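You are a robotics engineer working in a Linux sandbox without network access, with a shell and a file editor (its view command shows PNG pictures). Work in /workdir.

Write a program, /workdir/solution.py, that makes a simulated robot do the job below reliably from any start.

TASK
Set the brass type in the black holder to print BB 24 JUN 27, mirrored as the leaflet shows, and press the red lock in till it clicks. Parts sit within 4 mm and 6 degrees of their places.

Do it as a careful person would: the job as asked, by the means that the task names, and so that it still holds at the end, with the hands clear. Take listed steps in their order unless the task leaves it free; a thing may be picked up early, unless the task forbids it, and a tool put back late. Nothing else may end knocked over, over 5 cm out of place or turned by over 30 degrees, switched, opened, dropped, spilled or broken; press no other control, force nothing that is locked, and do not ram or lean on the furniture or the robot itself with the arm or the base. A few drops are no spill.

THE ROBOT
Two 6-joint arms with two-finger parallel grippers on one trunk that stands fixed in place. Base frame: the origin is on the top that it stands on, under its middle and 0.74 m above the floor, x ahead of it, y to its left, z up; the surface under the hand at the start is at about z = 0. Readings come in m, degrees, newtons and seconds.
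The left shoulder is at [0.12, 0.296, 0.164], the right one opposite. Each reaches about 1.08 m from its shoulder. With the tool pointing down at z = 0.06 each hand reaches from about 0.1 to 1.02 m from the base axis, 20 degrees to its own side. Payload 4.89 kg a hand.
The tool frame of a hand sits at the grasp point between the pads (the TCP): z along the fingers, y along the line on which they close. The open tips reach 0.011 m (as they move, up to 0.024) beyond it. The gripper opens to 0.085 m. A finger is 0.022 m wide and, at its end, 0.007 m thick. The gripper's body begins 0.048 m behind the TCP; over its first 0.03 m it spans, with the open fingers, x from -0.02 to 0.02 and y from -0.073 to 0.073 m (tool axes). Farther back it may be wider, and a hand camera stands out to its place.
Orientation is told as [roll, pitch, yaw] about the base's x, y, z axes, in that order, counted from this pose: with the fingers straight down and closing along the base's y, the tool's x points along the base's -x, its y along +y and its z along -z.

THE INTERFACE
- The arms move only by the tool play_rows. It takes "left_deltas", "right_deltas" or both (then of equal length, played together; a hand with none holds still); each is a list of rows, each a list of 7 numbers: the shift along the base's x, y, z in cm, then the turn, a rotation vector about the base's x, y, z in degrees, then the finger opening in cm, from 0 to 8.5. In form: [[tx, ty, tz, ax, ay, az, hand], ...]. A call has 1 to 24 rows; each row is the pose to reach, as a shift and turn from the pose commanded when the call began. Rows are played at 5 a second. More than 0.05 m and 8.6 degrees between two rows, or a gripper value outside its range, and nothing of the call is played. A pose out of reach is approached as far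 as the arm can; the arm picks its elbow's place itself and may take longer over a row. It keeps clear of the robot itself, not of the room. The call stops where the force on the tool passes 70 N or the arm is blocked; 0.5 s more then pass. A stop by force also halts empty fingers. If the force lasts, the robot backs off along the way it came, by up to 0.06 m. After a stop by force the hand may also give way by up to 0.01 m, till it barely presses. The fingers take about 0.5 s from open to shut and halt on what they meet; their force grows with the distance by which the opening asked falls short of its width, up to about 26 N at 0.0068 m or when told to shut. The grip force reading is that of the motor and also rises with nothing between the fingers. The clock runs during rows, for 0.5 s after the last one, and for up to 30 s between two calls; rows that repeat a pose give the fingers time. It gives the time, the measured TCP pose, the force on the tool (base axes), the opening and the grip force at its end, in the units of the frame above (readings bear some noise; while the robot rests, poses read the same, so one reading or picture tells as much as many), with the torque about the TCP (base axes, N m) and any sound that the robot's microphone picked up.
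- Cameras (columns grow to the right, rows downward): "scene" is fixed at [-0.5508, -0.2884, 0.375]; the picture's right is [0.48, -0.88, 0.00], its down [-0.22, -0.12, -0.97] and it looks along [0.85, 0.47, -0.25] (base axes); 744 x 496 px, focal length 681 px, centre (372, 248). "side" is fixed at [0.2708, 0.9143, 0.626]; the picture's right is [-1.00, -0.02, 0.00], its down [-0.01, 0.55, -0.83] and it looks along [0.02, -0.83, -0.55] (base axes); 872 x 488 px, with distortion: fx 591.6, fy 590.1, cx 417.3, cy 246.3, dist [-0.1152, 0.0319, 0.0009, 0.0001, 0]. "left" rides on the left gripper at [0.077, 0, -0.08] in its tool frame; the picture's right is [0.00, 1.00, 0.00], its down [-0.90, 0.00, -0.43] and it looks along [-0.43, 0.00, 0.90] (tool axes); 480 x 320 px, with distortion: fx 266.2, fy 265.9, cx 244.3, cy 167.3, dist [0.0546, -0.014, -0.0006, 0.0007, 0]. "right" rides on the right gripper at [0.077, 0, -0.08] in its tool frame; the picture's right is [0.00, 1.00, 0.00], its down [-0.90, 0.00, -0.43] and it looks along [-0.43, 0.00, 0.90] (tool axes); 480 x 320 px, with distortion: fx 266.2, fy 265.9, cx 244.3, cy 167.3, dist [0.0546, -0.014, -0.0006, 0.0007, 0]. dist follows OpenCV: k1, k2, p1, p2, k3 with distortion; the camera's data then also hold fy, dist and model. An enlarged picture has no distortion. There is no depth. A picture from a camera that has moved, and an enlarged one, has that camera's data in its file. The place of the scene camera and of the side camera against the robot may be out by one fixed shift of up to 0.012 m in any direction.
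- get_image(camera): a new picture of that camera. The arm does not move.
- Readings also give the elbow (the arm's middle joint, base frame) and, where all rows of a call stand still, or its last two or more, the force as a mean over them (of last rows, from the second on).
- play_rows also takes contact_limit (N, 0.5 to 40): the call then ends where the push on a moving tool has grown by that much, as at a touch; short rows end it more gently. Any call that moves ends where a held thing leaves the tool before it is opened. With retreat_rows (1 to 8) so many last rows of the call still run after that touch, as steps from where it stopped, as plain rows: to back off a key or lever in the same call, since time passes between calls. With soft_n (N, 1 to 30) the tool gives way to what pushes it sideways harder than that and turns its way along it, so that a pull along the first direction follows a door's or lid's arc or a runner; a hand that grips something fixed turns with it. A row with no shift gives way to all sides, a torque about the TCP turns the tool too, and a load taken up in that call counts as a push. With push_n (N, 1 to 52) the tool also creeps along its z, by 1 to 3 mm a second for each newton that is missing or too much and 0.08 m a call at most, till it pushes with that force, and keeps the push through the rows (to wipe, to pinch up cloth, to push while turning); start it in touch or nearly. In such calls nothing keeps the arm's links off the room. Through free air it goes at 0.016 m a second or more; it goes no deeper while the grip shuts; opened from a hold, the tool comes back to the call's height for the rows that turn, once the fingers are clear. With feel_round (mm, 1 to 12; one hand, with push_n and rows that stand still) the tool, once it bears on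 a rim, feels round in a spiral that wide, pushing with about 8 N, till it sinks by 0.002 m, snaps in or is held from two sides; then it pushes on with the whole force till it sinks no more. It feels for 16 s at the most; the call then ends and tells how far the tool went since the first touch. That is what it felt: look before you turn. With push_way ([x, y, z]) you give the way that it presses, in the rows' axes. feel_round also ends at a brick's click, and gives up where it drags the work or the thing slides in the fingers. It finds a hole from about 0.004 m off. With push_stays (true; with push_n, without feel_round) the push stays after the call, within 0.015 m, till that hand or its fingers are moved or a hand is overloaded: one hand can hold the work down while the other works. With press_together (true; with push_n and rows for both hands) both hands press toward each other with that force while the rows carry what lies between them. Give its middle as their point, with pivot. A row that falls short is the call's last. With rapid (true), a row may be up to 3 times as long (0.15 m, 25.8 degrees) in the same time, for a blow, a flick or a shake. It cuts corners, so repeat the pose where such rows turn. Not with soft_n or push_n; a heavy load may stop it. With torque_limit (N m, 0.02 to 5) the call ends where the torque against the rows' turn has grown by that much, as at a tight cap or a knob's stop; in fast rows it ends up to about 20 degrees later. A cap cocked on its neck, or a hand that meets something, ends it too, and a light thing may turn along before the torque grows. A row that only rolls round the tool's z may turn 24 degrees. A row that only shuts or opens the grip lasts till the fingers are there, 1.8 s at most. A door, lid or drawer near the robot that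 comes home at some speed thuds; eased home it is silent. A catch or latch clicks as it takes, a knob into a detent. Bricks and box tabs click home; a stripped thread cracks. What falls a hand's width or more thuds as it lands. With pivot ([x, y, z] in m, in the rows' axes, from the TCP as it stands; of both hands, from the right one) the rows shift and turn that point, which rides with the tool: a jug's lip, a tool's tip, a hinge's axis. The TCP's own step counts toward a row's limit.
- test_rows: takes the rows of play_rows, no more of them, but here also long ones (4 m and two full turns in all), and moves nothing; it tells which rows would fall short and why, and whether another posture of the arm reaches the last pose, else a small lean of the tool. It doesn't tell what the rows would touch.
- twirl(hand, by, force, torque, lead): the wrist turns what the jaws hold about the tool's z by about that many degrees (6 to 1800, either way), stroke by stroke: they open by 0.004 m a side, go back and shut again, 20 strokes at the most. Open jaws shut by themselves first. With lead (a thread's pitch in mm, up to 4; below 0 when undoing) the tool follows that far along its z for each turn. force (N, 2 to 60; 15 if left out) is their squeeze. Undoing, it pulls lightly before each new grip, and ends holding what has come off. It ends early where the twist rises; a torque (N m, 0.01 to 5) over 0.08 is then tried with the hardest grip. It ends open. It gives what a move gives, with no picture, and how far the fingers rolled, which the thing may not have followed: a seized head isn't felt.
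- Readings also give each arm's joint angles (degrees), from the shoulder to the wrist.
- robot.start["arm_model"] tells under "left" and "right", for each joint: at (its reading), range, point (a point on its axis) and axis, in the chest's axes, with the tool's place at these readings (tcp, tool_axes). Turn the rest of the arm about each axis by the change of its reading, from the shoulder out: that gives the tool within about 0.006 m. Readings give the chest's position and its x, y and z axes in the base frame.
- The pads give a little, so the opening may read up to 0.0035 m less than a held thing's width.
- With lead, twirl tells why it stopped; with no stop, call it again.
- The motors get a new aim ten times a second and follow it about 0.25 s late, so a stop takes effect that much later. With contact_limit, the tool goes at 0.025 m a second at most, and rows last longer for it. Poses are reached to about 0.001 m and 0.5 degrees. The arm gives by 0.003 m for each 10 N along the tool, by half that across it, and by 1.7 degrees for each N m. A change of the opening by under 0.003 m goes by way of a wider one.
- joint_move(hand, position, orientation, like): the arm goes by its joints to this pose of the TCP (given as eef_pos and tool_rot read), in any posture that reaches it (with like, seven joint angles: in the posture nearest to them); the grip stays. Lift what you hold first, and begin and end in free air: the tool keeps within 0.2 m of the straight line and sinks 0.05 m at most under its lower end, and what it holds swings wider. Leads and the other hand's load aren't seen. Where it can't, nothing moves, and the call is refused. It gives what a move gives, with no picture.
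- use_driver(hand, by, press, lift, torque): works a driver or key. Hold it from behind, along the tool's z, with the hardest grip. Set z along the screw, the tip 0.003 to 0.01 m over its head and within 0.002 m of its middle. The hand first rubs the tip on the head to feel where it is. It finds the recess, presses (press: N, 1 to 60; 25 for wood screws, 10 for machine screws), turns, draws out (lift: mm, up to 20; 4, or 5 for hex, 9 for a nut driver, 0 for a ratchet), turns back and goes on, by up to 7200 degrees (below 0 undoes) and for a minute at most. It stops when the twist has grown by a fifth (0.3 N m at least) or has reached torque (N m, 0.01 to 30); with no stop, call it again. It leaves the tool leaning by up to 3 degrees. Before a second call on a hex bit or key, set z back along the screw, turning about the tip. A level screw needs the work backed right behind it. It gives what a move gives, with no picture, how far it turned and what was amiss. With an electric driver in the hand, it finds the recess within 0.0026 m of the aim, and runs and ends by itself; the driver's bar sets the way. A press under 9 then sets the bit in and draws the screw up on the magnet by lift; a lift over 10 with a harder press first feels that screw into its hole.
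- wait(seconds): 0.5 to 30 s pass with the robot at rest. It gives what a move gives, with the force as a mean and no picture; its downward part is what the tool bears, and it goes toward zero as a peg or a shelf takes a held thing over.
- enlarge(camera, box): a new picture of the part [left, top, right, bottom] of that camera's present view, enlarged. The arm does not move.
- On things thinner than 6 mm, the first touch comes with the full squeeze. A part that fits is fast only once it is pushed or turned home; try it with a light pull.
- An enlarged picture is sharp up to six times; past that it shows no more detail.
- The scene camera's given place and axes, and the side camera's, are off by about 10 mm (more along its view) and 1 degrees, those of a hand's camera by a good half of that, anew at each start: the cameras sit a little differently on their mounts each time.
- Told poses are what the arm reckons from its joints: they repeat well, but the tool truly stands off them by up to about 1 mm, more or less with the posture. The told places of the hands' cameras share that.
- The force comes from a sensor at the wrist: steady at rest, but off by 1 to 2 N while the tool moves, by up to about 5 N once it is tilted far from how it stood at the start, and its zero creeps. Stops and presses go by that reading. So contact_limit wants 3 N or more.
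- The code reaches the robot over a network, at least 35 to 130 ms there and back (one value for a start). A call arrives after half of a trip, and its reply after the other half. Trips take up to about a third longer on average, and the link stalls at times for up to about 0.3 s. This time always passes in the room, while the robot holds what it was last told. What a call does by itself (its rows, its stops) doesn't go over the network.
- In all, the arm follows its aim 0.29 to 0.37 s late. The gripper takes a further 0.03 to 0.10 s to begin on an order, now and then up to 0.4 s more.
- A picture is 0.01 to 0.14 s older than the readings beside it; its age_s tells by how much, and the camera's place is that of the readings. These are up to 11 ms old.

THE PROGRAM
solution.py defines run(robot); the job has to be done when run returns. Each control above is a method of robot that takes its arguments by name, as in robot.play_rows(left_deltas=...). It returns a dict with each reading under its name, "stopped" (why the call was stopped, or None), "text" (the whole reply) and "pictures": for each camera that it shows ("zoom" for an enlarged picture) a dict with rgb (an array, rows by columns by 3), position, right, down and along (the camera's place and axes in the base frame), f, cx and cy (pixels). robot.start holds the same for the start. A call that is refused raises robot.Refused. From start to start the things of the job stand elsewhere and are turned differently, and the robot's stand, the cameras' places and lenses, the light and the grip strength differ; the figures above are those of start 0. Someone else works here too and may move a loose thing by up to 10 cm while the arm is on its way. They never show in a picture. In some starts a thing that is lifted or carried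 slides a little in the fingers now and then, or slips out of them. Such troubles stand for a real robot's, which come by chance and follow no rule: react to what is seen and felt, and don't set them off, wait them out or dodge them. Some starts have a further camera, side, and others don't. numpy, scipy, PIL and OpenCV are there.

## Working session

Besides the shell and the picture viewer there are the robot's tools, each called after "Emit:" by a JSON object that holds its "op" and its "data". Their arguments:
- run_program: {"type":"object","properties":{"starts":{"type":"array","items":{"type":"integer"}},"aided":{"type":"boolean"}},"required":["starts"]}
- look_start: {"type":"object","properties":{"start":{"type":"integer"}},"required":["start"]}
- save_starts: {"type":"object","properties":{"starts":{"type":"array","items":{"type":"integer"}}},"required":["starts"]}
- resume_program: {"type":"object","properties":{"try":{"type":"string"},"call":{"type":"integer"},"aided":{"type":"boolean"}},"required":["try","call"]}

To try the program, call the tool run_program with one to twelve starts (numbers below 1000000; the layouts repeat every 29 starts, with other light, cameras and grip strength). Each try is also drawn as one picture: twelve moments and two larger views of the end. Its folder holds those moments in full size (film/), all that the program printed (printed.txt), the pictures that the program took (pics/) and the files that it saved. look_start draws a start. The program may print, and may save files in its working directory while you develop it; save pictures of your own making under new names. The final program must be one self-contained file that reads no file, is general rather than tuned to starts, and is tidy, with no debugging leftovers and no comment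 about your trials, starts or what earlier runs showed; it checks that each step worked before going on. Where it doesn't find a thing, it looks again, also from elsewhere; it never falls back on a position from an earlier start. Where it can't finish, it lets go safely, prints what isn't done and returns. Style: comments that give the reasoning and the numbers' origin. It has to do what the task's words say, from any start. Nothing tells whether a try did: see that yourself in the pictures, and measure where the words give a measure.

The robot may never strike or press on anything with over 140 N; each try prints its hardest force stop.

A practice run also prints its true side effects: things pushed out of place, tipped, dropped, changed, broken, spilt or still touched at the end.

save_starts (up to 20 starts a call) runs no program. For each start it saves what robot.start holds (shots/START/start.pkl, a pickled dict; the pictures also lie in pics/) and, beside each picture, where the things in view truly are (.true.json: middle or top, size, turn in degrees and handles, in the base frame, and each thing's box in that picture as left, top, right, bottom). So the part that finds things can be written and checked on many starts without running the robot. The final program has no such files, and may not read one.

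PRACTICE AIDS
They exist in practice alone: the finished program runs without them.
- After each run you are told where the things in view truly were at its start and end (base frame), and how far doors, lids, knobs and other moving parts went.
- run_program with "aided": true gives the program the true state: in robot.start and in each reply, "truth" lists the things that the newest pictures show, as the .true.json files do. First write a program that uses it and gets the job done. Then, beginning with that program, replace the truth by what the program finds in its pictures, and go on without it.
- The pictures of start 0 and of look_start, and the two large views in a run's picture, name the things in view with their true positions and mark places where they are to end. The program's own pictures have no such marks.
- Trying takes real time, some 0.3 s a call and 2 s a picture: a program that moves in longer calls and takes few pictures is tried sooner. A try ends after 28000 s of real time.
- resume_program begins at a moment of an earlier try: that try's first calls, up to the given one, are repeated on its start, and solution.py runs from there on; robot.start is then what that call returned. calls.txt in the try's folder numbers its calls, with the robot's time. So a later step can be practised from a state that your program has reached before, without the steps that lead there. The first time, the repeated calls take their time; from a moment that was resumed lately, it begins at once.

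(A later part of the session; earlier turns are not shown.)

```bash
cd /workdir && ls -la . src dev runs && cat src/1_head.py
```

```text
.:
total 48
drwxr-xr-x  8 agent agent 4096 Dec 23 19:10 .
drwxr-xr-x 22 root  root  4096 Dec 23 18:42 ..
drwxr-xr-x  2 agent agent 4096 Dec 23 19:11 dev
-rw-r--r--  1 agent agent  670 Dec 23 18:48 dump.py
-rw-r--r--  1 agent agent 2100 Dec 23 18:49 maps.py
drwxr-xr-x  2 agent agent 4096 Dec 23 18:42 pics
drwxr-xr-x  8 agent agent 4096 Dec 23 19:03 runs
-rw-r--r--  1 agent agent  689 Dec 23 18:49 sheet.py
drwxr-xr-x 31 agent agent 4096 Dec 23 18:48 shots
-rw-r--r--  1 agent agent 2946 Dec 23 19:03 solution.py
drwxr-xr-x  2 agent agent 4096 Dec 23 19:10 src
drwxr-xr-x  3 agent agent 4096 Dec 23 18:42 start0

dev:
total 58156
drwxr-xr-x 2 agent agent     4096 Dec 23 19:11 .
drwxr-xr-x 8 agent agent     4096 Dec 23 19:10 ..
-rw-r--r-- 1 agent agent      374 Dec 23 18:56 ba1.pkl
-rw-r--r-- 1 agent agent     2065 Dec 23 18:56 ba1.py
-rw-r--r-- 1 agent agent     1975 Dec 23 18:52 base.py
-rw-r--r-- 1 agent agent     1302 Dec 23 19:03 clear.py
-rw-r--r-- 1 agent agent 59483050 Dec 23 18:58 faces.pkl
-rw-r--r-- 1 agent agent     2804 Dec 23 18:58 g1.py
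-rw-r--r-- 1 agent agent     1092 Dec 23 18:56 geo.py
-rw-r--r-- 1 agent agent     1558 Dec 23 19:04 lf.py
-rw-r--r-- 1 agent agent      976 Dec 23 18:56 o1.py
-rw-r--r-- 1 agent agent      405 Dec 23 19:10 o2.py
-rw-r--r-- 1 agent agent      906 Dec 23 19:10 t1.py
-rw-r--r-- 1 agent agent     2179 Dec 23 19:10 t2.py
-rw-r--r-- 1 agent agent     1814 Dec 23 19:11 t3.py
-rw-r--r-- 1 agent agent     1490 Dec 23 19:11 t4.py

runs:
total 32
drwxr-xr-x 8 agent agent 4096 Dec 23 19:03 .
drwxr-xr-x 8 agent agent 4096 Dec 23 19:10 ..
drwxr-xr-x 4 agent agent 4096 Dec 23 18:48 003_start0
drwxr-xr-x 4 agent agent 4096 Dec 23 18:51 004_start0
drwxr-xr-x 4 agent agent 4096 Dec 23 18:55 005_start0
drwxr-xr-x 4 agent agent 4096 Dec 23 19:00 006_start0
drwxr-xr-x 4 agent agent 4096 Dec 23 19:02 007_start0
drwxr-xr-x 4 agent agent 4096 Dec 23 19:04 008_start0

src:
total 32
drwxr-xr-x 2 agent agent  4096 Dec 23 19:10 .
drwxr-xr-x 8 agent agent  4096 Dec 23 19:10 ..
-rw-r--r-- 1 agent agent  5743 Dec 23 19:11 1_head.py
-rw-r--r-- 1 agent agent 13708 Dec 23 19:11 2_view.py
"""Set the date coder's brass type to print BB 24 JUN 27 and press the red lock home.

The hand cameras do all the seeing. Each is first calibrated on the holder, which is
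screwed to the table. Every part is then read by its raised glyph, gripped across its
28 mm, measured again in the fingers together with the pocket, and lowered in by touch.
Lengths are in metres and angles in radians unless a comment says otherwise; a pose is
a 4 x 4 matrix in the base frame.
"""
from functools import lru_cache
from itertools import product

import cv2
import numpy as np
from scipy import ndimage
from scipy.optimize import least_squares, minimize
from scipy.spatial.transform import Rotation

MM = 0.001
DEG = np.pi / 180

# ---------------------------------------------------------------------------------------
# The things of the job. Their sizes were measured in enlarged hand-camera pictures.
# ---------------------------------------------------------------------------------------

# Part frame: origin in the middle, x along the line of print, y to the top of the
# letters, z out of the printing face.
LOCK = "lock"
WIDTH = {"2": 16, "3": 16, "4": 16, "5": 16, "7": 16, "BB": 30,
         "JAN": 44, "JUN": 44, "JUL": 44, LOCK: 20}
SIZE = {kind: np.array([width, 28, 34 if kind == LOCK else 26]) * MM
        for kind, width in WIDTH.items()}
SLUGS = [kind for kind in WIDTH if kind != LOCK]

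# Steps 2 to 8 of the leaflet: from the holder's plain end to its red marks.
ROW = ["7", "2", "JUN", "4", "2", "BB", LOCK]

# Holder frame: origin on the table under the pocket's middle, x towards the red marks,
# y away from the label. A part stands right when its frame is parallel to this one.
POCKET = np.array([81.3, 14.75]) * MM    # half length, half width
BLOCK = np.array([92.7, 22.2]) * MM     # half sizes of the black block
PLATE = np.array([[-114, -49], [114, 39]]) * MM
LABEL = np.array([[-75, -45], [75, -30.9]]) * MM
MARKS = [np.array([[62.5, y - 2.42], [78.8, y + 2.42]]) * MM for y in (-18.6, 18.6)]
SCREWS = np.array(list(product((-104, 104), (-39, 29), [10.15]))) * MM
PLATE_TOP, FLOOR, RIM, MARK_TOP = 8 * MM, 16 * MM, 26 * MM, 27 * MM

# The leaflet leans back at 60 degrees on a flat foot. Its frame: origin in the middle of
# the line where the sheet's plane meets the table, x along the print, y to the back.
LEAFLET_SLOPE = 60 * DEG
LEAFLET = np.array([420, 198, 265]) * MM

STROKE, RELIEF = 2.4 * MM, 0.8 * MM      # width and height of a glyph's strokes


def arc(x, y, rx, ry, start, end):
    """Points on an elliptic arc, from start to end degrees."""
    angles = np.linspace(start, end, 9) * DEG
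    return list(zip(x + rx * np.cos(angles), y + ry * np.sin(angles)))


# The middle lines of the strokes in mm, mirrored as they stand on the slugs. The spare
# slugs are listed too, so that each is read as what it is and not as its nearest likeness.
LETTER_PITCH = 13.7
FONT = {
    "2": [arc(0, 5.3, 4.3, 4.35, 6, 200) + [(4.3, -9.65), (-4.3, -9.65)]],
    "3": [arc(0.1, 5.1, 3.85, 4.55, 20, 270), arc(0.1, -4.55, 4.35, 5.1, 90, 340)],
    "4": [[(-2.65, -9.65), (-2.65, 9.65), (4.25, -4.3), (-4.9, -4.3)]],
    "5": [[(-3.65, 9.65), (3.25, 9.65), (3.65, 0.9)] + arc(0.1, -3.6, 4.35, 6.0, 87, 336)],
    "7": [[(4.3, 9.65), (-4.3, 9.65), (1.75, -9.65)]],
    "A": [[(-4.35, -9.65), (0, 9.65), (4.35, -9.65)], [(-3, -3.9), (3, -3.9)]],
    "B": [[(4.4, 0.55)] + arc(0.6, 5.1, 4.2, 4.55, 270, 90) + [(4.4, 9.65), (4.4, -9.65)]
          + arc(0.5, -4.55, 4.7, 5.1, 270, 90)],
    "J": [[(-3.75, 9.65)] + arc(0.35, -4.9, 4.1, 4.75, 180, 355)],
    "L": [[(4.3, 9.65), (4.3, -9.65), (-4.35, -9.65)]],
    "N": [[(-4.35, 9.65), (-4.35, -9.65), (4.35, 9.65), (4.35, -9.65)]],
    "U": [[(-4.35, 9.65)] + arc(0, -4.9, 4.35, 4.75, 180, 360) + [(4.35, 9.65)]],
}


# ---------------------------------------------------------------------------------------
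# Poses
# ---------------------------------------------------------------------------------------

def pose_of(position=(0, 0, 0), turn=(0, 0, 0)):
    """The pose with this position and rotation vector."""
    pose = np.eye(4)
    pose[:3, :3] = Rotation.from_rotvec(turn).as_matrix()
    pose[:3, 3] = position
    return pose


def level(x, y, z, yaw):
    return pose_of((x, y, z), (0, 0, yaw))


def nudged(pose, step):
    """The pose shifted by step[:3] and turned by step[3:], both in its own axes."""
    return pose @ pose_of(step[:3], step[3:6])


def raised(pose, height):
    return pose_of((0, 0, height)) @ pose


def apply(pose, points):
    return np.asarray(points) @ pose[:3, :3].T + pose[:3, 3]


def inverse(pose):
    return np.linalg.inv(pose)


def turn_of(pose):
    return Rotation.from_matrix(pose[:3, :3]).as_rotvec()


def yaw_of(pose):
    return np.arctan2(pose[1, 0], pose[0, 0])


def wrap(angle):
    return (angle + np.pi) % (2 * np.pi) - np.pi


def apart(a, b):
    """The level distance between two poses."""
    return np.linalg.norm(a[:2, 3] - b[:2, 3])


def corners(size):
    return np.array(list(product((-0.5, 0.5), repeat=3))) * size


def outline(box, z):
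    """The corners of a level rectangle, anticlockwise."""
    (x0, y0), (x1, y1) = box
    return np.array([(x0, y0, z), (x1, y0, z), (x1, y1, z), (x0, y1, z)])


def box_distance(points, pose, size):
    """How far the points are from a box; below zero inside it."""
    beyond = np.abs(apply(inverse(pose), points)) - np.asarray(size) / 2
    return (np.linalg.norm(np.maximum(beyond, 0), axis=-1)
            + np.minimum(beyond.max(axis=-1), 0))


def tip_reach(opening):
    """How far the fingertips stand beyond the TCP, found by touching the table with them."""
    return np.interp(opening, [0.028, 0.038, 0.050, 0.085], [0.0237, 0.0227, 0.0207, 0.011])
```

```bash
cd /workdir && cat src/2_view.py
```

```text
# ---------------------------------------------------------------------------------------
# Pictures and edge fitting
# ---------------------------------------------------------------------------------------

def camera_pose(picture):
    axes = np.stack([picture["right"], picture["down"], picture["along"]], axis=1)
    return pose_of(picture["position"], Rotation.from_matrix(axes).as_rotvec())


def paint(image, pixels, value=1):
    """Fill the convex hull of these pixel positions, to a sixteenth of a pixel."""
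    fine = np.clip(np.asarray(pixels) * 16, -1e6, 1e6).round().astype(np.int32)
    cv2.fillConvexPoly(image, cv2.convexHull(fine), value, shift=4)
    return image


class Camera:
    """A hand camera: its told mount on the tool, and what calibration adds to that."""

    def __init__(self, picture, tool):
        self.mount = inverse(tool) @ camera_pose(picture)
        self.f, self.centre = picture["f"], np.array([picture["cx"], picture["cy"]])
        self.size = np.array(picture["rgb"].shape[1::-1])
        self.error = np.zeros(6)
        self.balance = np.ones(3)
        self.calibrated = False

    def learn_colour_cast(self, rgb):
        """The brighter half of a wide view is nearly all bare table, which is grey."""
        light = rgb.mean(axis=2)
        table = np.median(rgb[(light >= np.median(light)) & (light < 245)], axis=0)
        if np.isfinite(table).all():
            self.balance = table.mean() / np.maximum(table, 1)


class View:
    """An enlarged, and so undistorted, picture from a hand camera."""

    def __init__(self, picture, camera, opening):
        self.rgb = picture["rgb"]
        self.f = picture["f"]
        self.centre = np.array([picture["cx"], picture["cy"]]) - 0.5
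        self.camera, self.opening = camera, opening
        self.told = camera_pose(picture)
        self.tool = self.told @ inverse(camera.mount)

    @property
    def eye(self):
        return nudged(self.told, self.camera.error)

    @property
    def colour(self):
        return (self.rgb * self.camera.balance).astype(np.float32)

    def project(self, points, eye=None):
        seen = apply(inverse(self.eye if eye is None else eye), points)
        return seen[..., :2] / np.maximum(seen[..., 2:], 0.01) * self.f + self.centre

    def ground(self, pixels, z):
        """Where the rays through these pixels meet the level z."""
        eye, flat = self.eye, (np.asarray(pixels, float) - self.centre) / self.f
        rays = flat @ eye[:3, :2].T + eye[:3, 2]
        return eye[:3, 3] + rays * (z - eye[2, 3]) / np.minimum(rays[..., 2:], -0.05)

    def pixel_size(self, points):
        return np.linalg.norm(points - self.eye[:3, 3], axis=-1) / self.f

    def blank(self):
        return np.zeros(self.rgb.shape[:2], np.uint8)

    def silhouette(self, pose, size):
        return paint(self.blank(), self.project(apply(pose, corners(size))))

    def fingers(self):
        """The pixels that the camera's own fingers and their links may cover."""
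        inner, tip = self.opening / 2, tip_reach(self.opening)
        # Sections as (half width, from y, to y, z): the pad, then the links behind it.
        sections = [(0.0125, inner + 0.0005, inner + 0.010, tip + 0.002),
                    (0.0135, inner + 0.0005, inner + 0.018, tip - 0.014),
                    (0.0150, inner + 0.0005, inner + 0.022, tip - 0.032),
                    (0.0210, inner - 0.0030, inner + 0.045, tip - 0.044),
                    (0.0210, 0.005, 0.078, -0.050)]
        mask = self.blank()
        for side, pair in product((-1, 1), zip(sections, sections[1:])):
            hull = [(x, side * y, z) for half, near, far, z in pair
                    for x in (-half, half) for y in (near, far)]
            paint(mask, self.project(apply(self.tool, hull)))
        return mask

    def resample(self, image, points):
        """The image's values at the places where these points show; zero outside it."""
        pixels = self.project(points).astype(np.float32)
        return cv2.remap(image, pixels[..., 0], pixels[..., 1], cv2.INTER_LINEAR)


def grid(pose, half_x, half_y, step):
    """Points on a pose's x-y plane: x runs with the columns, y with the rows."""
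    x, y = np.meshgrid(*[np.arange(-round(half / step), round(half / step) + 1) * step
                         for half in (half_x, half_y)])
    return apply(pose, np.stack([x, y, np.zeros_like(x)], axis=-1))


# How a model edge shows: as a mix of red, green and blue that grows outwards across it.
# With ANY, it shows as a change of colour in whatever direction.
DARK, RED, ANY = (0.5, 0.5, 0.0), (-1.0, 0.5, 0.5), (0.0, 0.0, 0.0)


def edge(start, end, inner, mix, spacing):
    """Samples along a straight edge, as rows of point, direction, inner point and mix."""
    length = np.linalg.norm(end - start)
    shares = np.linspace(0.12, 0.88, max(3, int(length / spacing)))
    return np.array([[*(start + share * (end - start)), *(end - start) / length, *inner, *mix]
                     for share in shares])


def box_edges(size, eye, contour_mix, crease_mix, spacing, rise=0.0):
    """The edges of a box that show from eye; its middle lies at the height rise."""
    middle, half, found = np.array([0, 0, rise]), np.asarray(size) / 2, []
    for axis, a, b in product(range(3), (-1, 1), (-1, 1)):
        i, j = (axis + 1) % 3, (axis + 2) % 3
        facing = int(a * (eye - middle)[i] > half[i]) + int(b * (eye - middle)[j] > half[j])
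        mix = (None, contour_mix, crease_mix)[facing]
        if mix is not None:
            ends = np.tile(middle, (2, 1)).astype(float)
            ends[:, [i, j]] += a * half[i], b * half[j]
            ends[:, axis] += -half[axis], half[axis]
            found.append(edge(*ends, middle, mix, spacing))
    return np.vstack(found)


def holder_edges(eye):
    """The block against the plate, the red marks, the label and the screws' sockets."""
    found = [box_edges([*2 * BLOCK, RIM - PLATE_TOP], eye, DARK, None, 4 * MM,
                       (RIM + PLATE_TOP) / 2)]
    for box, z, mix, spacing in [(MARKS[0], MARK_TOP, RED, MM), (MARKS[1], MARK_TOP, RED, MM),
                                 (LABEL, PLATE_TOP, ANY, 4 * MM)]:
        ring = outline(box, z)
        found += [edge(ring[i - 1], ring[i], ring.mean(axis=0), mix, spacing) for i in range(4)]
    for screw, angle in product(SCREWS, np.arange(12) * 30 * DEG):
        out = np.array([np.cos(angle), np.sin(angle), 0])
        found.append([*(screw + 1.7 * MM * out), -out[1], out[0], 0, *screw, *DARK])
    return np.vstack(found)


def draw_glyphs(kind, step, margin=0.0):
    """A slug's face as grid() samples it, less a margin: 1 on the strokes, 0 on brass."""
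    half = np.round((SIZE[kind][:2] / 2 - margin) / step).astype(int)
    x, y = np.meshgrid(*[np.arange(-n, n + 1) * step for n in half])
    points, nearest = np.stack([x, y], axis=-1), np.full(x.shape, np.inf)
    for index, letter in enumerate(kind):
        shift = ((len(kind) - 1) / 2 - index) * LETTER_PITCH
        for stroke in FONT[letter]:
            line = (np.array(stroke) + [shift, 0]) * MM
            for a, b in zip(line, line[1:]):
                share = np.clip((points - a) @ (b - a) / ((b - a) @ (b - a)), 0, 1)
                gap = np.linalg.norm(points - a - share[..., None] * (b - a), axis=-1)
                nearest = np.minimum(nearest, gap)
    return np.clip((STROKE / 2 - nearest) / step + 0.5, 0, 1).astype(np.float32)


@lru_cache(None)
def glyph_contour(kind):
    """Points about 1 mm apart round the strokes, and the outward normals there."""
    step = 0.1 * MM
    face = ndimage.gaussian_filter(draw_glyphs(kind, step), 1.5)
    rings = cv2.findContours((face > 0.5).astype(np.uint8), cv2.RETR_LIST,
                             cv2.CHAIN_APPROX_NONE)[0]
    pixels = np.vstack([ring[::9, 0] for ring in rings])
    at = tuple(pixels.T[::-1])
    slope = np.stack([g[at] for g in np.gradient(face)[::-1]], axis=1)
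    steepness = np.linalg.norm(slope, axis=1, keepdims=True)
    normals = -slope / steepness
    exact = pixels + normals * (face[at][:, None] - 0.5) / steepness
    return (exact - (np.array(face.shape[::-1]) - 1) / 2) * step, normals


def glyph_edges(kind, eye):
    """A stroke's flank is black too, so on the eye's side the edge lies at its foot."""
    points, normals = glyph_contour(kind)
    if eye[2] < SIZE[kind][2] / 2:
        return np.empty((0, 12))
    away = np.sum((eye[:2] - points) * normals, axis=1) < 0
    z, flat = SIZE[kind][2] / 2 + RELIEF * away, np.zeros(len(points))
    return np.column_stack([points, z, -normals[:, 1], normals[:, 0], flat,
                            points - normals * MM, z, np.tile(DARK, (len(points), 1))])


def part_edges(kind, eye, with_body=True):
    if kind == LOCK:
        return box_edges(SIZE[kind], eye, RED, ANY, MM)
    body = [box_edges(SIZE[kind], eye, ANY, ANY, 1.5 * MM)] if with_body else []
    return np.vstack(body + [glyph_edges(kind, eye)])


class Matches:
    """Where a model's edges really lie in a view, sought within reach of a guessed pose."""

    def __init__(self, view, pose, model, reach, hidden=None):
        edges = model(apply(inverse(pose), view.eye[:3, 3]))
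        at, ahead, inner = (view.project(apply(pose, points)) for points in
                            (edges[:, :3], edges[:, :3] + MM * edges[:, 3:6], edges[:, 6:9]))
        along = (ahead - at) / np.linalg.norm(ahead - at, axis=1, keepdims=True)
        across = along[:, ::-1] * [1, -1]
        across *= np.where(np.sum((at - inner) * across, axis=1) < 0, -1, 1)[:, None]
        scale = view.pixel_size(apply(pose, edges[:, :3]))
        span = max(2.0, reach / np.median(scale)) if len(edges) else 2.0

        # Colour profiles across each edge, in half pixels, each the mean of three lines.
        steps = np.arange(-int(2 * span) - 6, int(2 * span) + 7) / 2
        lines = (at[:, None] + steps[:, None] * across[:, None]).astype(np.float32)
        colour = view.colour
        profiles = np.mean([cv2.remap(colour, lines + (shift * along[:, None]).astype(np.float32),
                                      None, cv2.INTER_LINEAR) for shift in (-1, 0, 1)], axis=0)
        slopes = 2 * ndimage.gaussian_filter1d(profiles, 2.0, axis=1, order=1)
        mix = edges[:, None, 9:]
        strength = np.where(mix.any(axis=2), np.sum(slopes * mix, axis=2),
                            np.linalg.norm(slopes, axis=2) / np.sqrt(3))

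        # The strongest step wins, with a lean to the nearer one.
        peaks = (strength >= np.roll(strength, 1, 1)) & (strength >= np.roll(strength, -1, 1))
        favour = np.where(np.abs(steps) <= span, 1 - 0.5 * (steps / span) ** 2, 0)
        best = np.clip(np.argmax(strength * peaks * favour, axis=1), 1, len(steps) - 2)
        before, top, after = (strength[np.arange(len(best)), best + i] for i in (-1, 0, 1))
        between = 0.25 * (before - after) / np.minimum(before - 2 * top + after, -1e-6)
        offset = steps[best] + np.clip(between, -0.25, 0.25)

        free = np.ones(colour.shape[:2], np.float32) if hidden is None else np.float32(hidden == 0)
        shown = cv2.remap(free, lines[:, [0, len(steps) // 2, -1]], None, cv2.INTER_NEAREST) > 0
        inside = np.all((lines[:, [0, -1]] > 1) & (lines[:, [0, -1]] < view.camera.size - 2),
                        axis=(1, 2))
        visible = inside & shown[:, 1]
        good = visible & (top > 1.5) & (np.abs(steps[best]) <= span)   # 1.5: above the grain
        self.view, self.sought = view, int(visible.sum())
        self.points, self.across, self.scale = edges[good, :3], across[good], scale[good]
        self.found = (at + offset[:, None] * across)[good]

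    def misfit(self, pose, eye=None):
        """For each edge sample, how far the model at this pose lies from it."""
        miss = self.view.project(apply(pose, self.points), eye) - self.found
        return np.sum(miss * self.across, axis=1) * self.scale

    def agreement(self, pose):
        """The share of the edges in sight that fit to within 0.3 mm or one pixel."""
        fits = np.abs(self.misfit(pose)) < np.maximum(0.3 * MM, self.scale)
        return fits.sum() / max(self.sought, 20)


def solve(misfit, spread, tolerance, start=None):
    """The step that fits best, where each of its numbers is expected within its spread.

    Edges that miss by much more than the tolerance count less and less (Cauchy weights),
    since shadows, glints and other things also make edges.
    """
    spread = np.asarray(spread, float)
    units = np.zeros(len(spread)) if start is None else start / spread
    for _ in range(6):
        miss = misfit(units * spread)
        slopes = np.stack([(misfit((units + 0.01 * axis) * spread) - miss) / 0.01
                           for axis in np.eye(len(spread))], axis=1)
        weights = 1 / (tolerance ** 2 + miss ** 2) / 4   # neighbouring samples err alike
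        units -= np.linalg.solve(slopes.T @ (slopes * weights[:, None]) + np.eye(len(spread)),
                                 slopes.T @ (miss * weights) + units)
    return units * spread


def fit(views, guess, model, spread, reaches, hidden=View.fingers):
    """Refine a pose on its edges. Gives the pose and the share of edges that agree."""
    masks, step = [hidden(view) for view in views], np.zeros(6)
    for reach in reaches:
        matches = [Matches(view, nudged(guess, step), model, reach, mask)
                   for view, mask in zip(views, masks)]
        step = solve(lambda s: np.concatenate([m.misfit(nudged(guess, s)) for m in matches]),
                     spread, reach / 5, step)
    pose = nudged(guess, step)
    return pose, np.mean([m.agreement(pose) for m in matches])
```

```bash
cd /workdir && cat dev/base.py dev/t1.py dev/t3.py dev/t4.py maps.py sheet.py
```

```text
import numpy as np, cv2, pickle
from scipy.spatial.transform import Rotation as Rot
R0=np.diag([-1.,1,-1])
def rot_of(rpy): return Rot.from_euler('xyz',rpy,degrees=True).as_matrix()@R0
class B:
    def __init__(s,robot):
        s.r=robot; s.last=robot.start; s.grip={'left':8.5,'right':8.5}; s.log=[]
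    def pos(s,h): return np.array(s.last[h+'_eef_pos'])
    def rpy(s,h): return np.array(s.last[h+'_tool_rot'])
    def rows(s,h,p,rpy,grip=None,step=0.045,n=None):
        d=np.array(p)-s.pos(h)
        rv=Rot.from_matrix(rot_of(rpy)@rot_of(s.rpy(h)).T).as_rotvec(degrees=True)
        n=n or max(1,int(np.ceil(max(np.linalg.norm(d)/step,np.linalg.norm(rv)/8.))))
        if grip is not None: s.grip[h]=grip
        return [[*map(float,d*100*k/n),*map(float,rv*k/n),s.grip[h]] for k in range(1,n+1)]
    def go(s,h,p,rpy,grip=None,step=0.045,n=None,**kw):
        s.last=s.r.play_rows(**{h+'_deltas':s.rows(h,p,rpy,grip,step,n)},**kw)
        if s.last['stopped']: print('STOP',s.last['stopped'])
        return s.last
    def pic(s,h,box=None,tag=''):
        r=s.r.get_image(camera=h) if box is None else s.r.enlarge(camera=h,box=box)
        p=r['pictures'][h if box is None else 'zoom']
        s.log.append(dict(tag=tag,hand=h,box=box,pic=p,pos=s.last.get(h+'_eef_pos'),rpy=s.last.get(h+'_tool_rot'),truth=r.get('truth')))
        return p
    def save(s): pickle.dump(s.log,open('log.pkl','wb'))
    def look(s,h,P,rpy,dist,off=0.,size=None,tag='',via=None):
        """put P at angle off (deg, + = down in picture) from the optical axis at distance dist"""
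        R=rot_of(rpy); a=np.radians(25.4+off)
        d=R@np.array([-np.sin(a),0,np.cos(a)])
        tcp=np.array(P)-dist*d-R@np.array([0.077,0,-0.08])
        if via: 
            s.go(h,[*s.pos(h)[:2],via],s.rpy(h)); s.go(h,[*tcp[:2],via],rpy)
        s.go(h,tcp,rpy)
        v=167.3+266*np.tan(np.radians(off)); hh=min(v,size/2/dist*266)
        return s.pic(h,[244.3-1.5*hh,v-hh,244.3+1.5*hh,v+hh],tag)
exec(open('../src/1_head.py').read()+open('../src/2_view.py').read())
import pickle,time
L=pickle.load(open('../runs/005_start0/log.pkl','rb'))
st=pickle.load(open('../shots/0/start.pkl','rb'))
def tool(r,h):
    T=pose_of(r[h+'_eef_pos']);T[:3,:3]=Rotation.from_euler('xyz',r[h+'_tool_rot'],degrees=True).as_matrix()@np.diag([-1.,1,-1]);return T
cams={h:Camera(st['pictures'][h],tool(st,h)) for h in('left','right')}
m,P=pickle.load(open('ba1.pkl','rb'));cams['right'].error=m
V=[View(l['pic'],cams[l['hand']],.085) for l in L]
def draw(v,pose,M):
    im=cv2.resize(v.rgb[:,:,::-1],None,fx=2,fy=2,interpolation=cv2.INTER_CUBIC)
    cs=cv2.findContours(cv2.resize(v.fingers(),None,fx=2,fy=2),cv2.RETR_LIST,1)[0];cv2.drawContours(im,cs,-1,(255,0,255))
    for q,e in zip(M.found,M.misfit(pose)): cv2.circle(im,tuple((q*2+.5).round().astype(int)),1,(0,255,0) if abs(e)<.3*MM else (0,0,255),-1)
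    return im
exec(open('t1.py').read())
short={'best before':'BB','four':'4','seven':'7','two':'2','three':'3','five':'5','june':'JUN','july':'JUL','january':'JAN','type lock':'lock'}
import json,glob
TH=[t for f in glob.glob('../shots/0/pics/*.true.json') for t in json.load(open(f))['things']]
ims=[]
for i in range(27,60):
    v=V[i];t=min([t for t in TH if t['name']==L[i]['tag']],key=lambda t:np.linalg.norm(v.project(t['centre'])-[240,160]))
    k=short[t['name'].replace(' type slug','').replace('figure ','')]
    T=level(*t['centre'],t['yaw']*DEG);G=T
    if k!='lock':
        # coarse: correlate the face
        tp=draw_glyphs(k,.3*MM,MM);im=v.resample(v.colour[...,0],grid(raised(T,.013),.04,.035,.3*MM))
        r=cv2.matchTemplate(im,1-tp,cv2.TM_CCOEFF_NORMED);a=np.array(np.unravel_index(r.argmax(),r.shape))[::-1]-(np.array(r.shape[::-1])-1)/2
        G=nudged(T,[*a*.3*MM,0,0,0,0])
        G,_=fit([v],G,lambda e:part_edges(k,e,False),[3*MM,3*MM,8*MM,.1*DEG,.1*DEG,3*DEG],[1*MM,.6*MM])
    P,ag=fit([v],G,lambda e:part_edges(k,e),[3*MM,3*MM,8*MM,3*DEG,3*DEG,3*DEG],[1*MM,.6*MM,.4*MM])
    M=Matches(v,P,lambda e:part_edges(k,e),.5*MM);D=inverse(T)@P
    gl=(abs(M.points)<SIZE[k]/2-1e-5)[:,:2].all(1);e=M.misfit(P)*1000
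    print(i,k,(D[:3,3]*1000).round(2),(turn_of(D)/DEG).round(2),round(ag,2),'glyph',e[gl].mean().round(2),e[gl].std().round(2),'body',np.median(e[~gl]).round(2),e[~gl].std().round(2))
    im=cv2.resize(v.rgb[:,:,::-1],None,fx=1.5,fy=1.5,interpolation=cv2.INTER_CUBIC)
    for q,x in zip(v.project(apply(P,M.points)),e): cv2.circle(im,tuple((q*1.5+.25).round().astype(int)),1,(0,255,0) if abs(x)<.15 else (0,0,255),-1)
    ims.append(im[:,120:600])
sel=[1,4,10,13,22,26,28,31]
cv2.imwrite('/tmp/a.png',np.vstack([np.hstack([ims[j] for j in sel[:4]]),np.hstack([ims[j] for j in sel[4:]])]))
exec(open('t3.py').read().split('ims=[]')[0])
for i0 in (27,30,33,36,39,42,45):
    vs=V[i0:i0+3];Ms=[];Ps=[]
    for v in vs:
        t=min([t for t in TH if t['name']==L[i0]['tag']],key=lambda t:np.linalg.norm(v.project(t['centre'])-[240,160]))
        k=short[t['name'].replace(' type slug','').replace('figure ','')]
        T=level(*t['centre'],t['yaw']*DEG);G=T
        if k!='lock':
            G,_=fit([v],G,lambda e:part_edges(k,e,False),[3*MM,3*MM,8*MM,.1*DEG,.1*DEG,3*DEG],[1.2*MM,1*MM,.6*MM])
        P,ag=fit([v],G,lambda e:part_edges(k,e),[3*MM,3*MM,8*MM,.1*DEG,.1*DEG,3*DEG],[1*MM,.6*MM,.4*MM])
        Ms.append(Matches(v,P,lambda e:part_edges(k,e),.7*MM))
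    P0=[m.points.copy() for m in Ms];S=SIZE[k]/2
    def mis(s):
        out=[]
        for j,(M,p) in enumerate(zip(Ms,P0)):
            gl=(abs(p)<S-1e-5)[:,:2].all(1);q=p.copy()
            q[~gl,:2]*=1+s[6:8]/S[:2]; q[:,2]+=s[8]*(np.minimum(p[:,2],S[2])+S[2])/(2*S[2])
            q[gl,:2]*=1+s[9]; q[gl,:2]+=s[11:13]; q[:,2]+=s[10]*(p[:,2]>S[2]+1e-5)
            M.points=q;out.append(M.misfit(nudged(T,s[:6]+np.r_[s[13+3*j:16+3*j],0,0,0])))
        return np.concatenate(out)
    sp=[2*MM,2*MM,.2*MM,1e-5,1e-5,DEG,MM,MM,2*MM,.03,MM,MM,MM]+[.15*MM]*9
    s=solve(mis,sp,.4*MM);s=solve(mis,sp,.08*MM,s)
    print(k,'pos',(s[:3]*1000).round(2),'half',(s[6:8]*1000).round(2),'top',round(s[8]*1000,2),'scale',round(s[9],4),'relief',round(s[10]*1000+.8,2),'goff',(s[11:13]*1000).round(2),np.median(abs(mis(s)))*1000)
import json,glob,pickle,cv2,numpy as np
def truth(s):
    th={}
    for f in sorted(glob.glob(f'shots/{s}/pics/*.true.json')):
        for t in json.load(open(f))['things']:
            th[(t['name'],tuple(t['centre']))]=t
    return list(th.values())
short={'best before':'BB','four':'4','seven':'7','two':'2','three':'3','five':'5','june':'JUN','july':'JUL','january':'JAN','type lock':'L'}
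def nm(t):
    n=t['name'].replace(' type slug','').replace('figure ','')
    return short.get(n,n)
if __name__=='__main__':
    ims=[]
    for s in range(29):
        im=np.full((260,390,3),255,np.uint8)
        P=lambda p:(int(195-p[1]*320),int(235-p[0]*320))
        for y in(-.42,.42): cv2.circle(im,P((0.06,y)),int(.075*320),(150,150,150),1)
        cv2.circle(im,P((0,0)),3,(0,0,0),1)
        for t in truth(s):
            a=np.radians(t['yaw']);R=np.array([[np.cos(a),-np.sin(a)],[np.sin(a),np.cos(a)]])
            c=np.array(t['centre'][:2]);w,h=t['size'][:2]
            pts=np.array([P(c+R@[i*w/2,j*h/2]) for i,j in[(1,1),(1,-1),(-1,-1),(-1,1)]])
            n=nm(t)
            col=(0,0,255) if n=='L' else (0,140,0) if n in('BB','4','7','2','JUN') else (150,100,50)
            cv2.polylines(im,[pts],True,col,1)
            if len(n)<4: cv2.putText(im,n,(P(c)[0]+6,P(c)[1]),0,0.33,col,1)
        cv2.putText(im,str(s),(3,15),0,0.5,(0,0,0),1); cv2.rectangle(im,(0,0),(389,259),(0,0,0))
        ims.append(im)
    ims.append(ims[0]*0)
    cv2.imwrite('/tmp/a.png',np.vstack([np.hstack(ims[i*5:i*5+5]) for i in range(6)]))
    A=np.array([t['centre'] for s in range(29) for t in truth(s) if nm(t) in('BB','4','7','2','JUN','L')])
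    print(A.min(0),A.max(0),len(A))
    L=np.array([t['centre']+[t['yaw']] for s in range(29) for t in truth(s) if nm(t)=='leaflet']);print(L.min(0),L.max(0))
    for s in range(29):
        st=pickle.load(open(f'shots/{s}/start.pkl','rb'))
        print(s,list(st['pictures']),st['left_eef_pos'],st['right_eef_pos'],st['left_tool_rot'],st['right_tool_rot'],st['arm_model']['left']['point'][0],st['pictures']['right']['f'],st['pictures']['right']['rgb'].shape[:2])
import sys,cv2,numpy as np
def sheet(files,out,cols,w=None):
    ims=[cv2.imread(f) for f in files]
    w=w or ims[0].shape[1]
    ims=[cv2.resize(i,(w,int(i.shape[0]*w/i.shape[1])),interpolation=cv2.INTER_AREA if i.shape[1]>w else cv2.INTER_CUBIC) for i in ims]
    h=max(i.shape[0] for i in ims)
    rows=(len(ims)+cols-1)//cols
    S=np.zeros((rows*h,cols*w,3),np.uint8)
    for k,i in enumerate(ims):
        cv2.putText(i,files[k].replace('/pics','').replace('.png','')[-26:],(3,12),0,0.4,(0,255,0),1)
        S[k//cols*h:k//cols*h+i.shape[0],k%cols*w:k%cols*w+w]=i
    cv2.imwrite(out,S)
if __name__=='__main__':
    sheet(sys.argv[4:],sys.argv[1],int(sys.argv[2]),int(sys.argv[3]))
```

```bash
cd /workdir && python3 maps.py >/dev/null; cp /tmp/a.png /tmp/maps.png; cat solution.py; ls runs/005_start0 runs/008_start0; python3 sheet.py /tmp/b.png 2 800 start0/pics/000_scene.png start0/pics/000_side.png start0/pics/000_right.png start0/pics/000_left.png; cat shots/0/pics/000_right.true.json | head -c 2500
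```

```text
import numpy as np, cv2, pickle
from scipy.spatial.transform import Rotation as Rot
R0=np.diag([-1.,1,-1])
def rot_of(rpy): return Rot.from_euler('xyz',rpy,degrees=True).as_matrix()@R0
class B:
    def __init__(s,robot):
        s.r=robot; s.last=robot.start; s.grip={'left':8.5,'right':8.5}; s.log=[]
    def pos(s,h): return np.array(s.last[h+'_eef_pos'])
    def rpy(s,h): return np.array(s.last[h+'_tool_rot'])
    def rows(s,h,p,rpy,grip=None,step=0.045,n=None):
        d=np.array(p)-s.pos(h)
        rv=Rot.from_matrix(rot_of(rpy)@rot_of(s.rpy(h)).T).as_rotvec(degrees=True)
        n=n or max(1,int(np.ceil(max(np.linalg.norm(d)/step,np.linalg.norm(rv)/8.))))
        if grip is not None: s.grip[h]=grip
        return [[*map(float,d*100*k/n),*map(float,rv*k/n),s.grip[h]] for k in range(1,n+1)]
    def go(s,h,p,rpy,grip=None,step=0.045,n=None,**kw):
        s.last=s.r.play_rows(**{h+'_deltas':s.rows(h,p,rpy,grip,step,n)},**kw)
        if s.last['stopped']: print('STOP',s.last['stopped'])
        return s.last
    def pic(s,h,box=None,tag=''):
        r=s.r.get_image(camera=h) if box is None else s.r.enlarge(camera=h,box=box)
        p=r['pictures'][h if box is None else 'zoom']
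        s.log.append(dict(tag=tag,hand=h,box=box,pic=p,pos=s.last.get(h+'_eef_pos'),rpy=s.last.get(h+'_tool_rot'),truth=r.get('truth')))
        return p
    def save(s): pickle.dump(s.log,open('log.pkl','wb'))
    def look(s,h,P,rpy,dist,off=0.,size=None,tag='',via=None):
        """put P at angle off (deg, + = down in picture) from the optical axis at distance dist"""
        R=rot_of(rpy); a=np.radians(25.4+off)
        d=R@np.array([-np.sin(a),0,np.cos(a)])
        tcp=np.array(P)-dist*d-R@np.array([0.077,0,-0.08])
        if via: 
            s.go(h,[*s.pos(h)[:2],via],s.rpy(h)); s.go(h,[*tcp[:2],via],rpy)
        s.go(h,tcp,rpy)
        v=167.3+266*np.tan(np.radians(off)); hh=min(v,size/2/dist*266)
        return s.pic(h,[244.3-1.5*hh,v-hh,244.3+1.5*hh,v+hh],tag)
def run(robot):
    b=B(robot);h='right'
    b.go('left',[0.4,0.55,0.36],[0,0,0])
    b.go(h,[0.3,0,0.28],[0,0,0])
    b.go(h,[0.3,0.05,0.3],[0,-15,0]);b.pic(h,[0,0,480,320],'leaf')
    b.go(h,[0.33,0.15,0.25],[0,-30,-16],grip=8.5);b.pic(h,[0,0,480,320],'leaf');b.pic(h,[80,30,400,243],'leaf')
    b.go(h,[0.40,0.15,0.34],[0,-10,-16],grip=8.5);b.pic(h,[0,0,480,320],'leaf')
    b.go(h,[0.40,0.3,0.34],[0,-10,-50],grip=8.5);b.pic(h,[0,0,480,320],'leaf')
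    b.go(h,[0.40,-0.2,0.3],[0,0,0],grip=8.5)
    b.go(h,[0.55,-0.3,0.2],[0,-15,85],grip=8.5);b.pic(h,[0,0,480,320],'leaf')
    b.go(h,[0.3,-0.3,0.3],[0,0,0],grip=3.8)
    b.go(h,[0.28,0.1,0.08],[0,0,0],grip=3.8);b.pic('side',[250,20,610,260],'grip')
    b.go(h,[0.28,0.1,0.08],[0,0,90],grip=3.8);b.pic('side',[250,20,610,260],'grip')
    b.go(h,[0.28,0.1,0.08],[0,0,-60],grip=3.8);b.pic('scene',[250,60,650,360],'grip')
    b.go(h,[0.28,0.1,0.08],[0,0,25],grip=3.8);b.pic('scene',[250,60,650,360],'grip')
    b.save()
runs/005_start0:
calls.txt
film
film.png
log.pkl
pics
printed.txt
solution.py

runs/008_start0:
calls.txt
film
film.png
log.pkl
pics
printed.txt
solution.py
{"time_s": 0.0, "things": [{"name": "figure seven type slug", "centre": [0.443, 0.42, 0.013], "size": [0.016, 0.028, 0.026], "yaw": -11.0, "tilt": 0, "foot_top_z": [0.0, 0.026]}, {"name": "figure two type slug", "centre": [0.393, 0.058, 0.013], "size": [0.016, 0.028, 0.026], "yaw": 21.0, "tilt": 0, "foot_top_z": [0.0, 0.026], "box": [293, 23, 323, 47]}, {"name": "june type slug", "centre": [0.161, -0.105, 0.013], "size": [0.044, 0.028, 0.026], "yaw": 28.0, "tilt": 0, "foot_top_z": [0.0, 0.026]}, {"name": "figure four type slug", "centre": [0.066, 0.122, 0.013], "size": [0.016, 0.028, 0.026], "yaw": 112.0, "tilt": 0, "foot_top_z": [0.0, 0.026]}, {"name": "figure two type slug", "centre": [0.219, 0.083, 0.013], "size": [0.016, 0.028, 0.026], "yaw": -107.0, "tilt": 0, "foot_top_z": [0.0, 0.026]}, {"name": "best before type slug", "centre": [0.481, -0.217, 0.013], "size": [0.03, 0.028, 0.026], "yaw": -19.0, "tilt": 0, "foot_top_z": [0.0, 0.026], "box": [81, 95, 114, 126]}, {"name": "type lock", "centre": [0.205, 0.035, 0.017], "size": [0.02, 0.028, 0.034], "yaw": -59.0, "tilt": 0, "foot_top_z": [0.0, 0.034]}, {"name":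 "leaflet", "centre": [0.595, 0.078, 0.133], "size": [0.42, 0.193, 0.265], "yaw": -106.0, "tilt": 0, "foot_top_z": [0.0, 0.265], "box": [113, 80, 504, 340]}, {"name": "july type slug", "centre": [0.29, -0.225, 0.018], "size": [0.044, 0.028, 0.026], "yaw": -88.0, "tilt": 0, "foot_top_z": [0.005, 0.031]}, {"name": "figure five type slug", "centre": [0.29, 0.335, 0.018], "size": [0.016, 0.028, 0.026], "yaw": -88.0, "tilt": 0, "foot_top_z": [0.005, 0.031]}, {"name": "figure three type slug", "centre": [0.36, 0.27, 0.018], "size": [0.016, 0.028, 0.026], "yaw": -92.0, "tilt": 0, "foot_top_z": [0.005, 0.031], "box": [485, -6, 504, 12]}, {"name": "word tray", "centre": [0.325, -0.27, 0.006], "size": [0.23, 0.17, 0.012], "yaw": -90.0, "tilt": 0, "foot_top_z": [0.0, 0.012], "box": [-14, -5, 135, 54]}, {"name": "january type slug", "centre": [0.36, -0.315, 0.018], "size": [0.044, 0.028, 0.026], "yaw": -87.0, "tilt": 0, "foot_top_z": [0.005, 0.031], "box": [-14, -5, 10, 18]}, {"name": "figure tray", "centre": [0.325, 0.27, 0.006], "size": [0.23, 0.17, 0.012], "yaw": -90.0, "tilt": 0, "foot_top_z": [0.0, 0.012], "box": [385, -6, 504, 49]}]}
```

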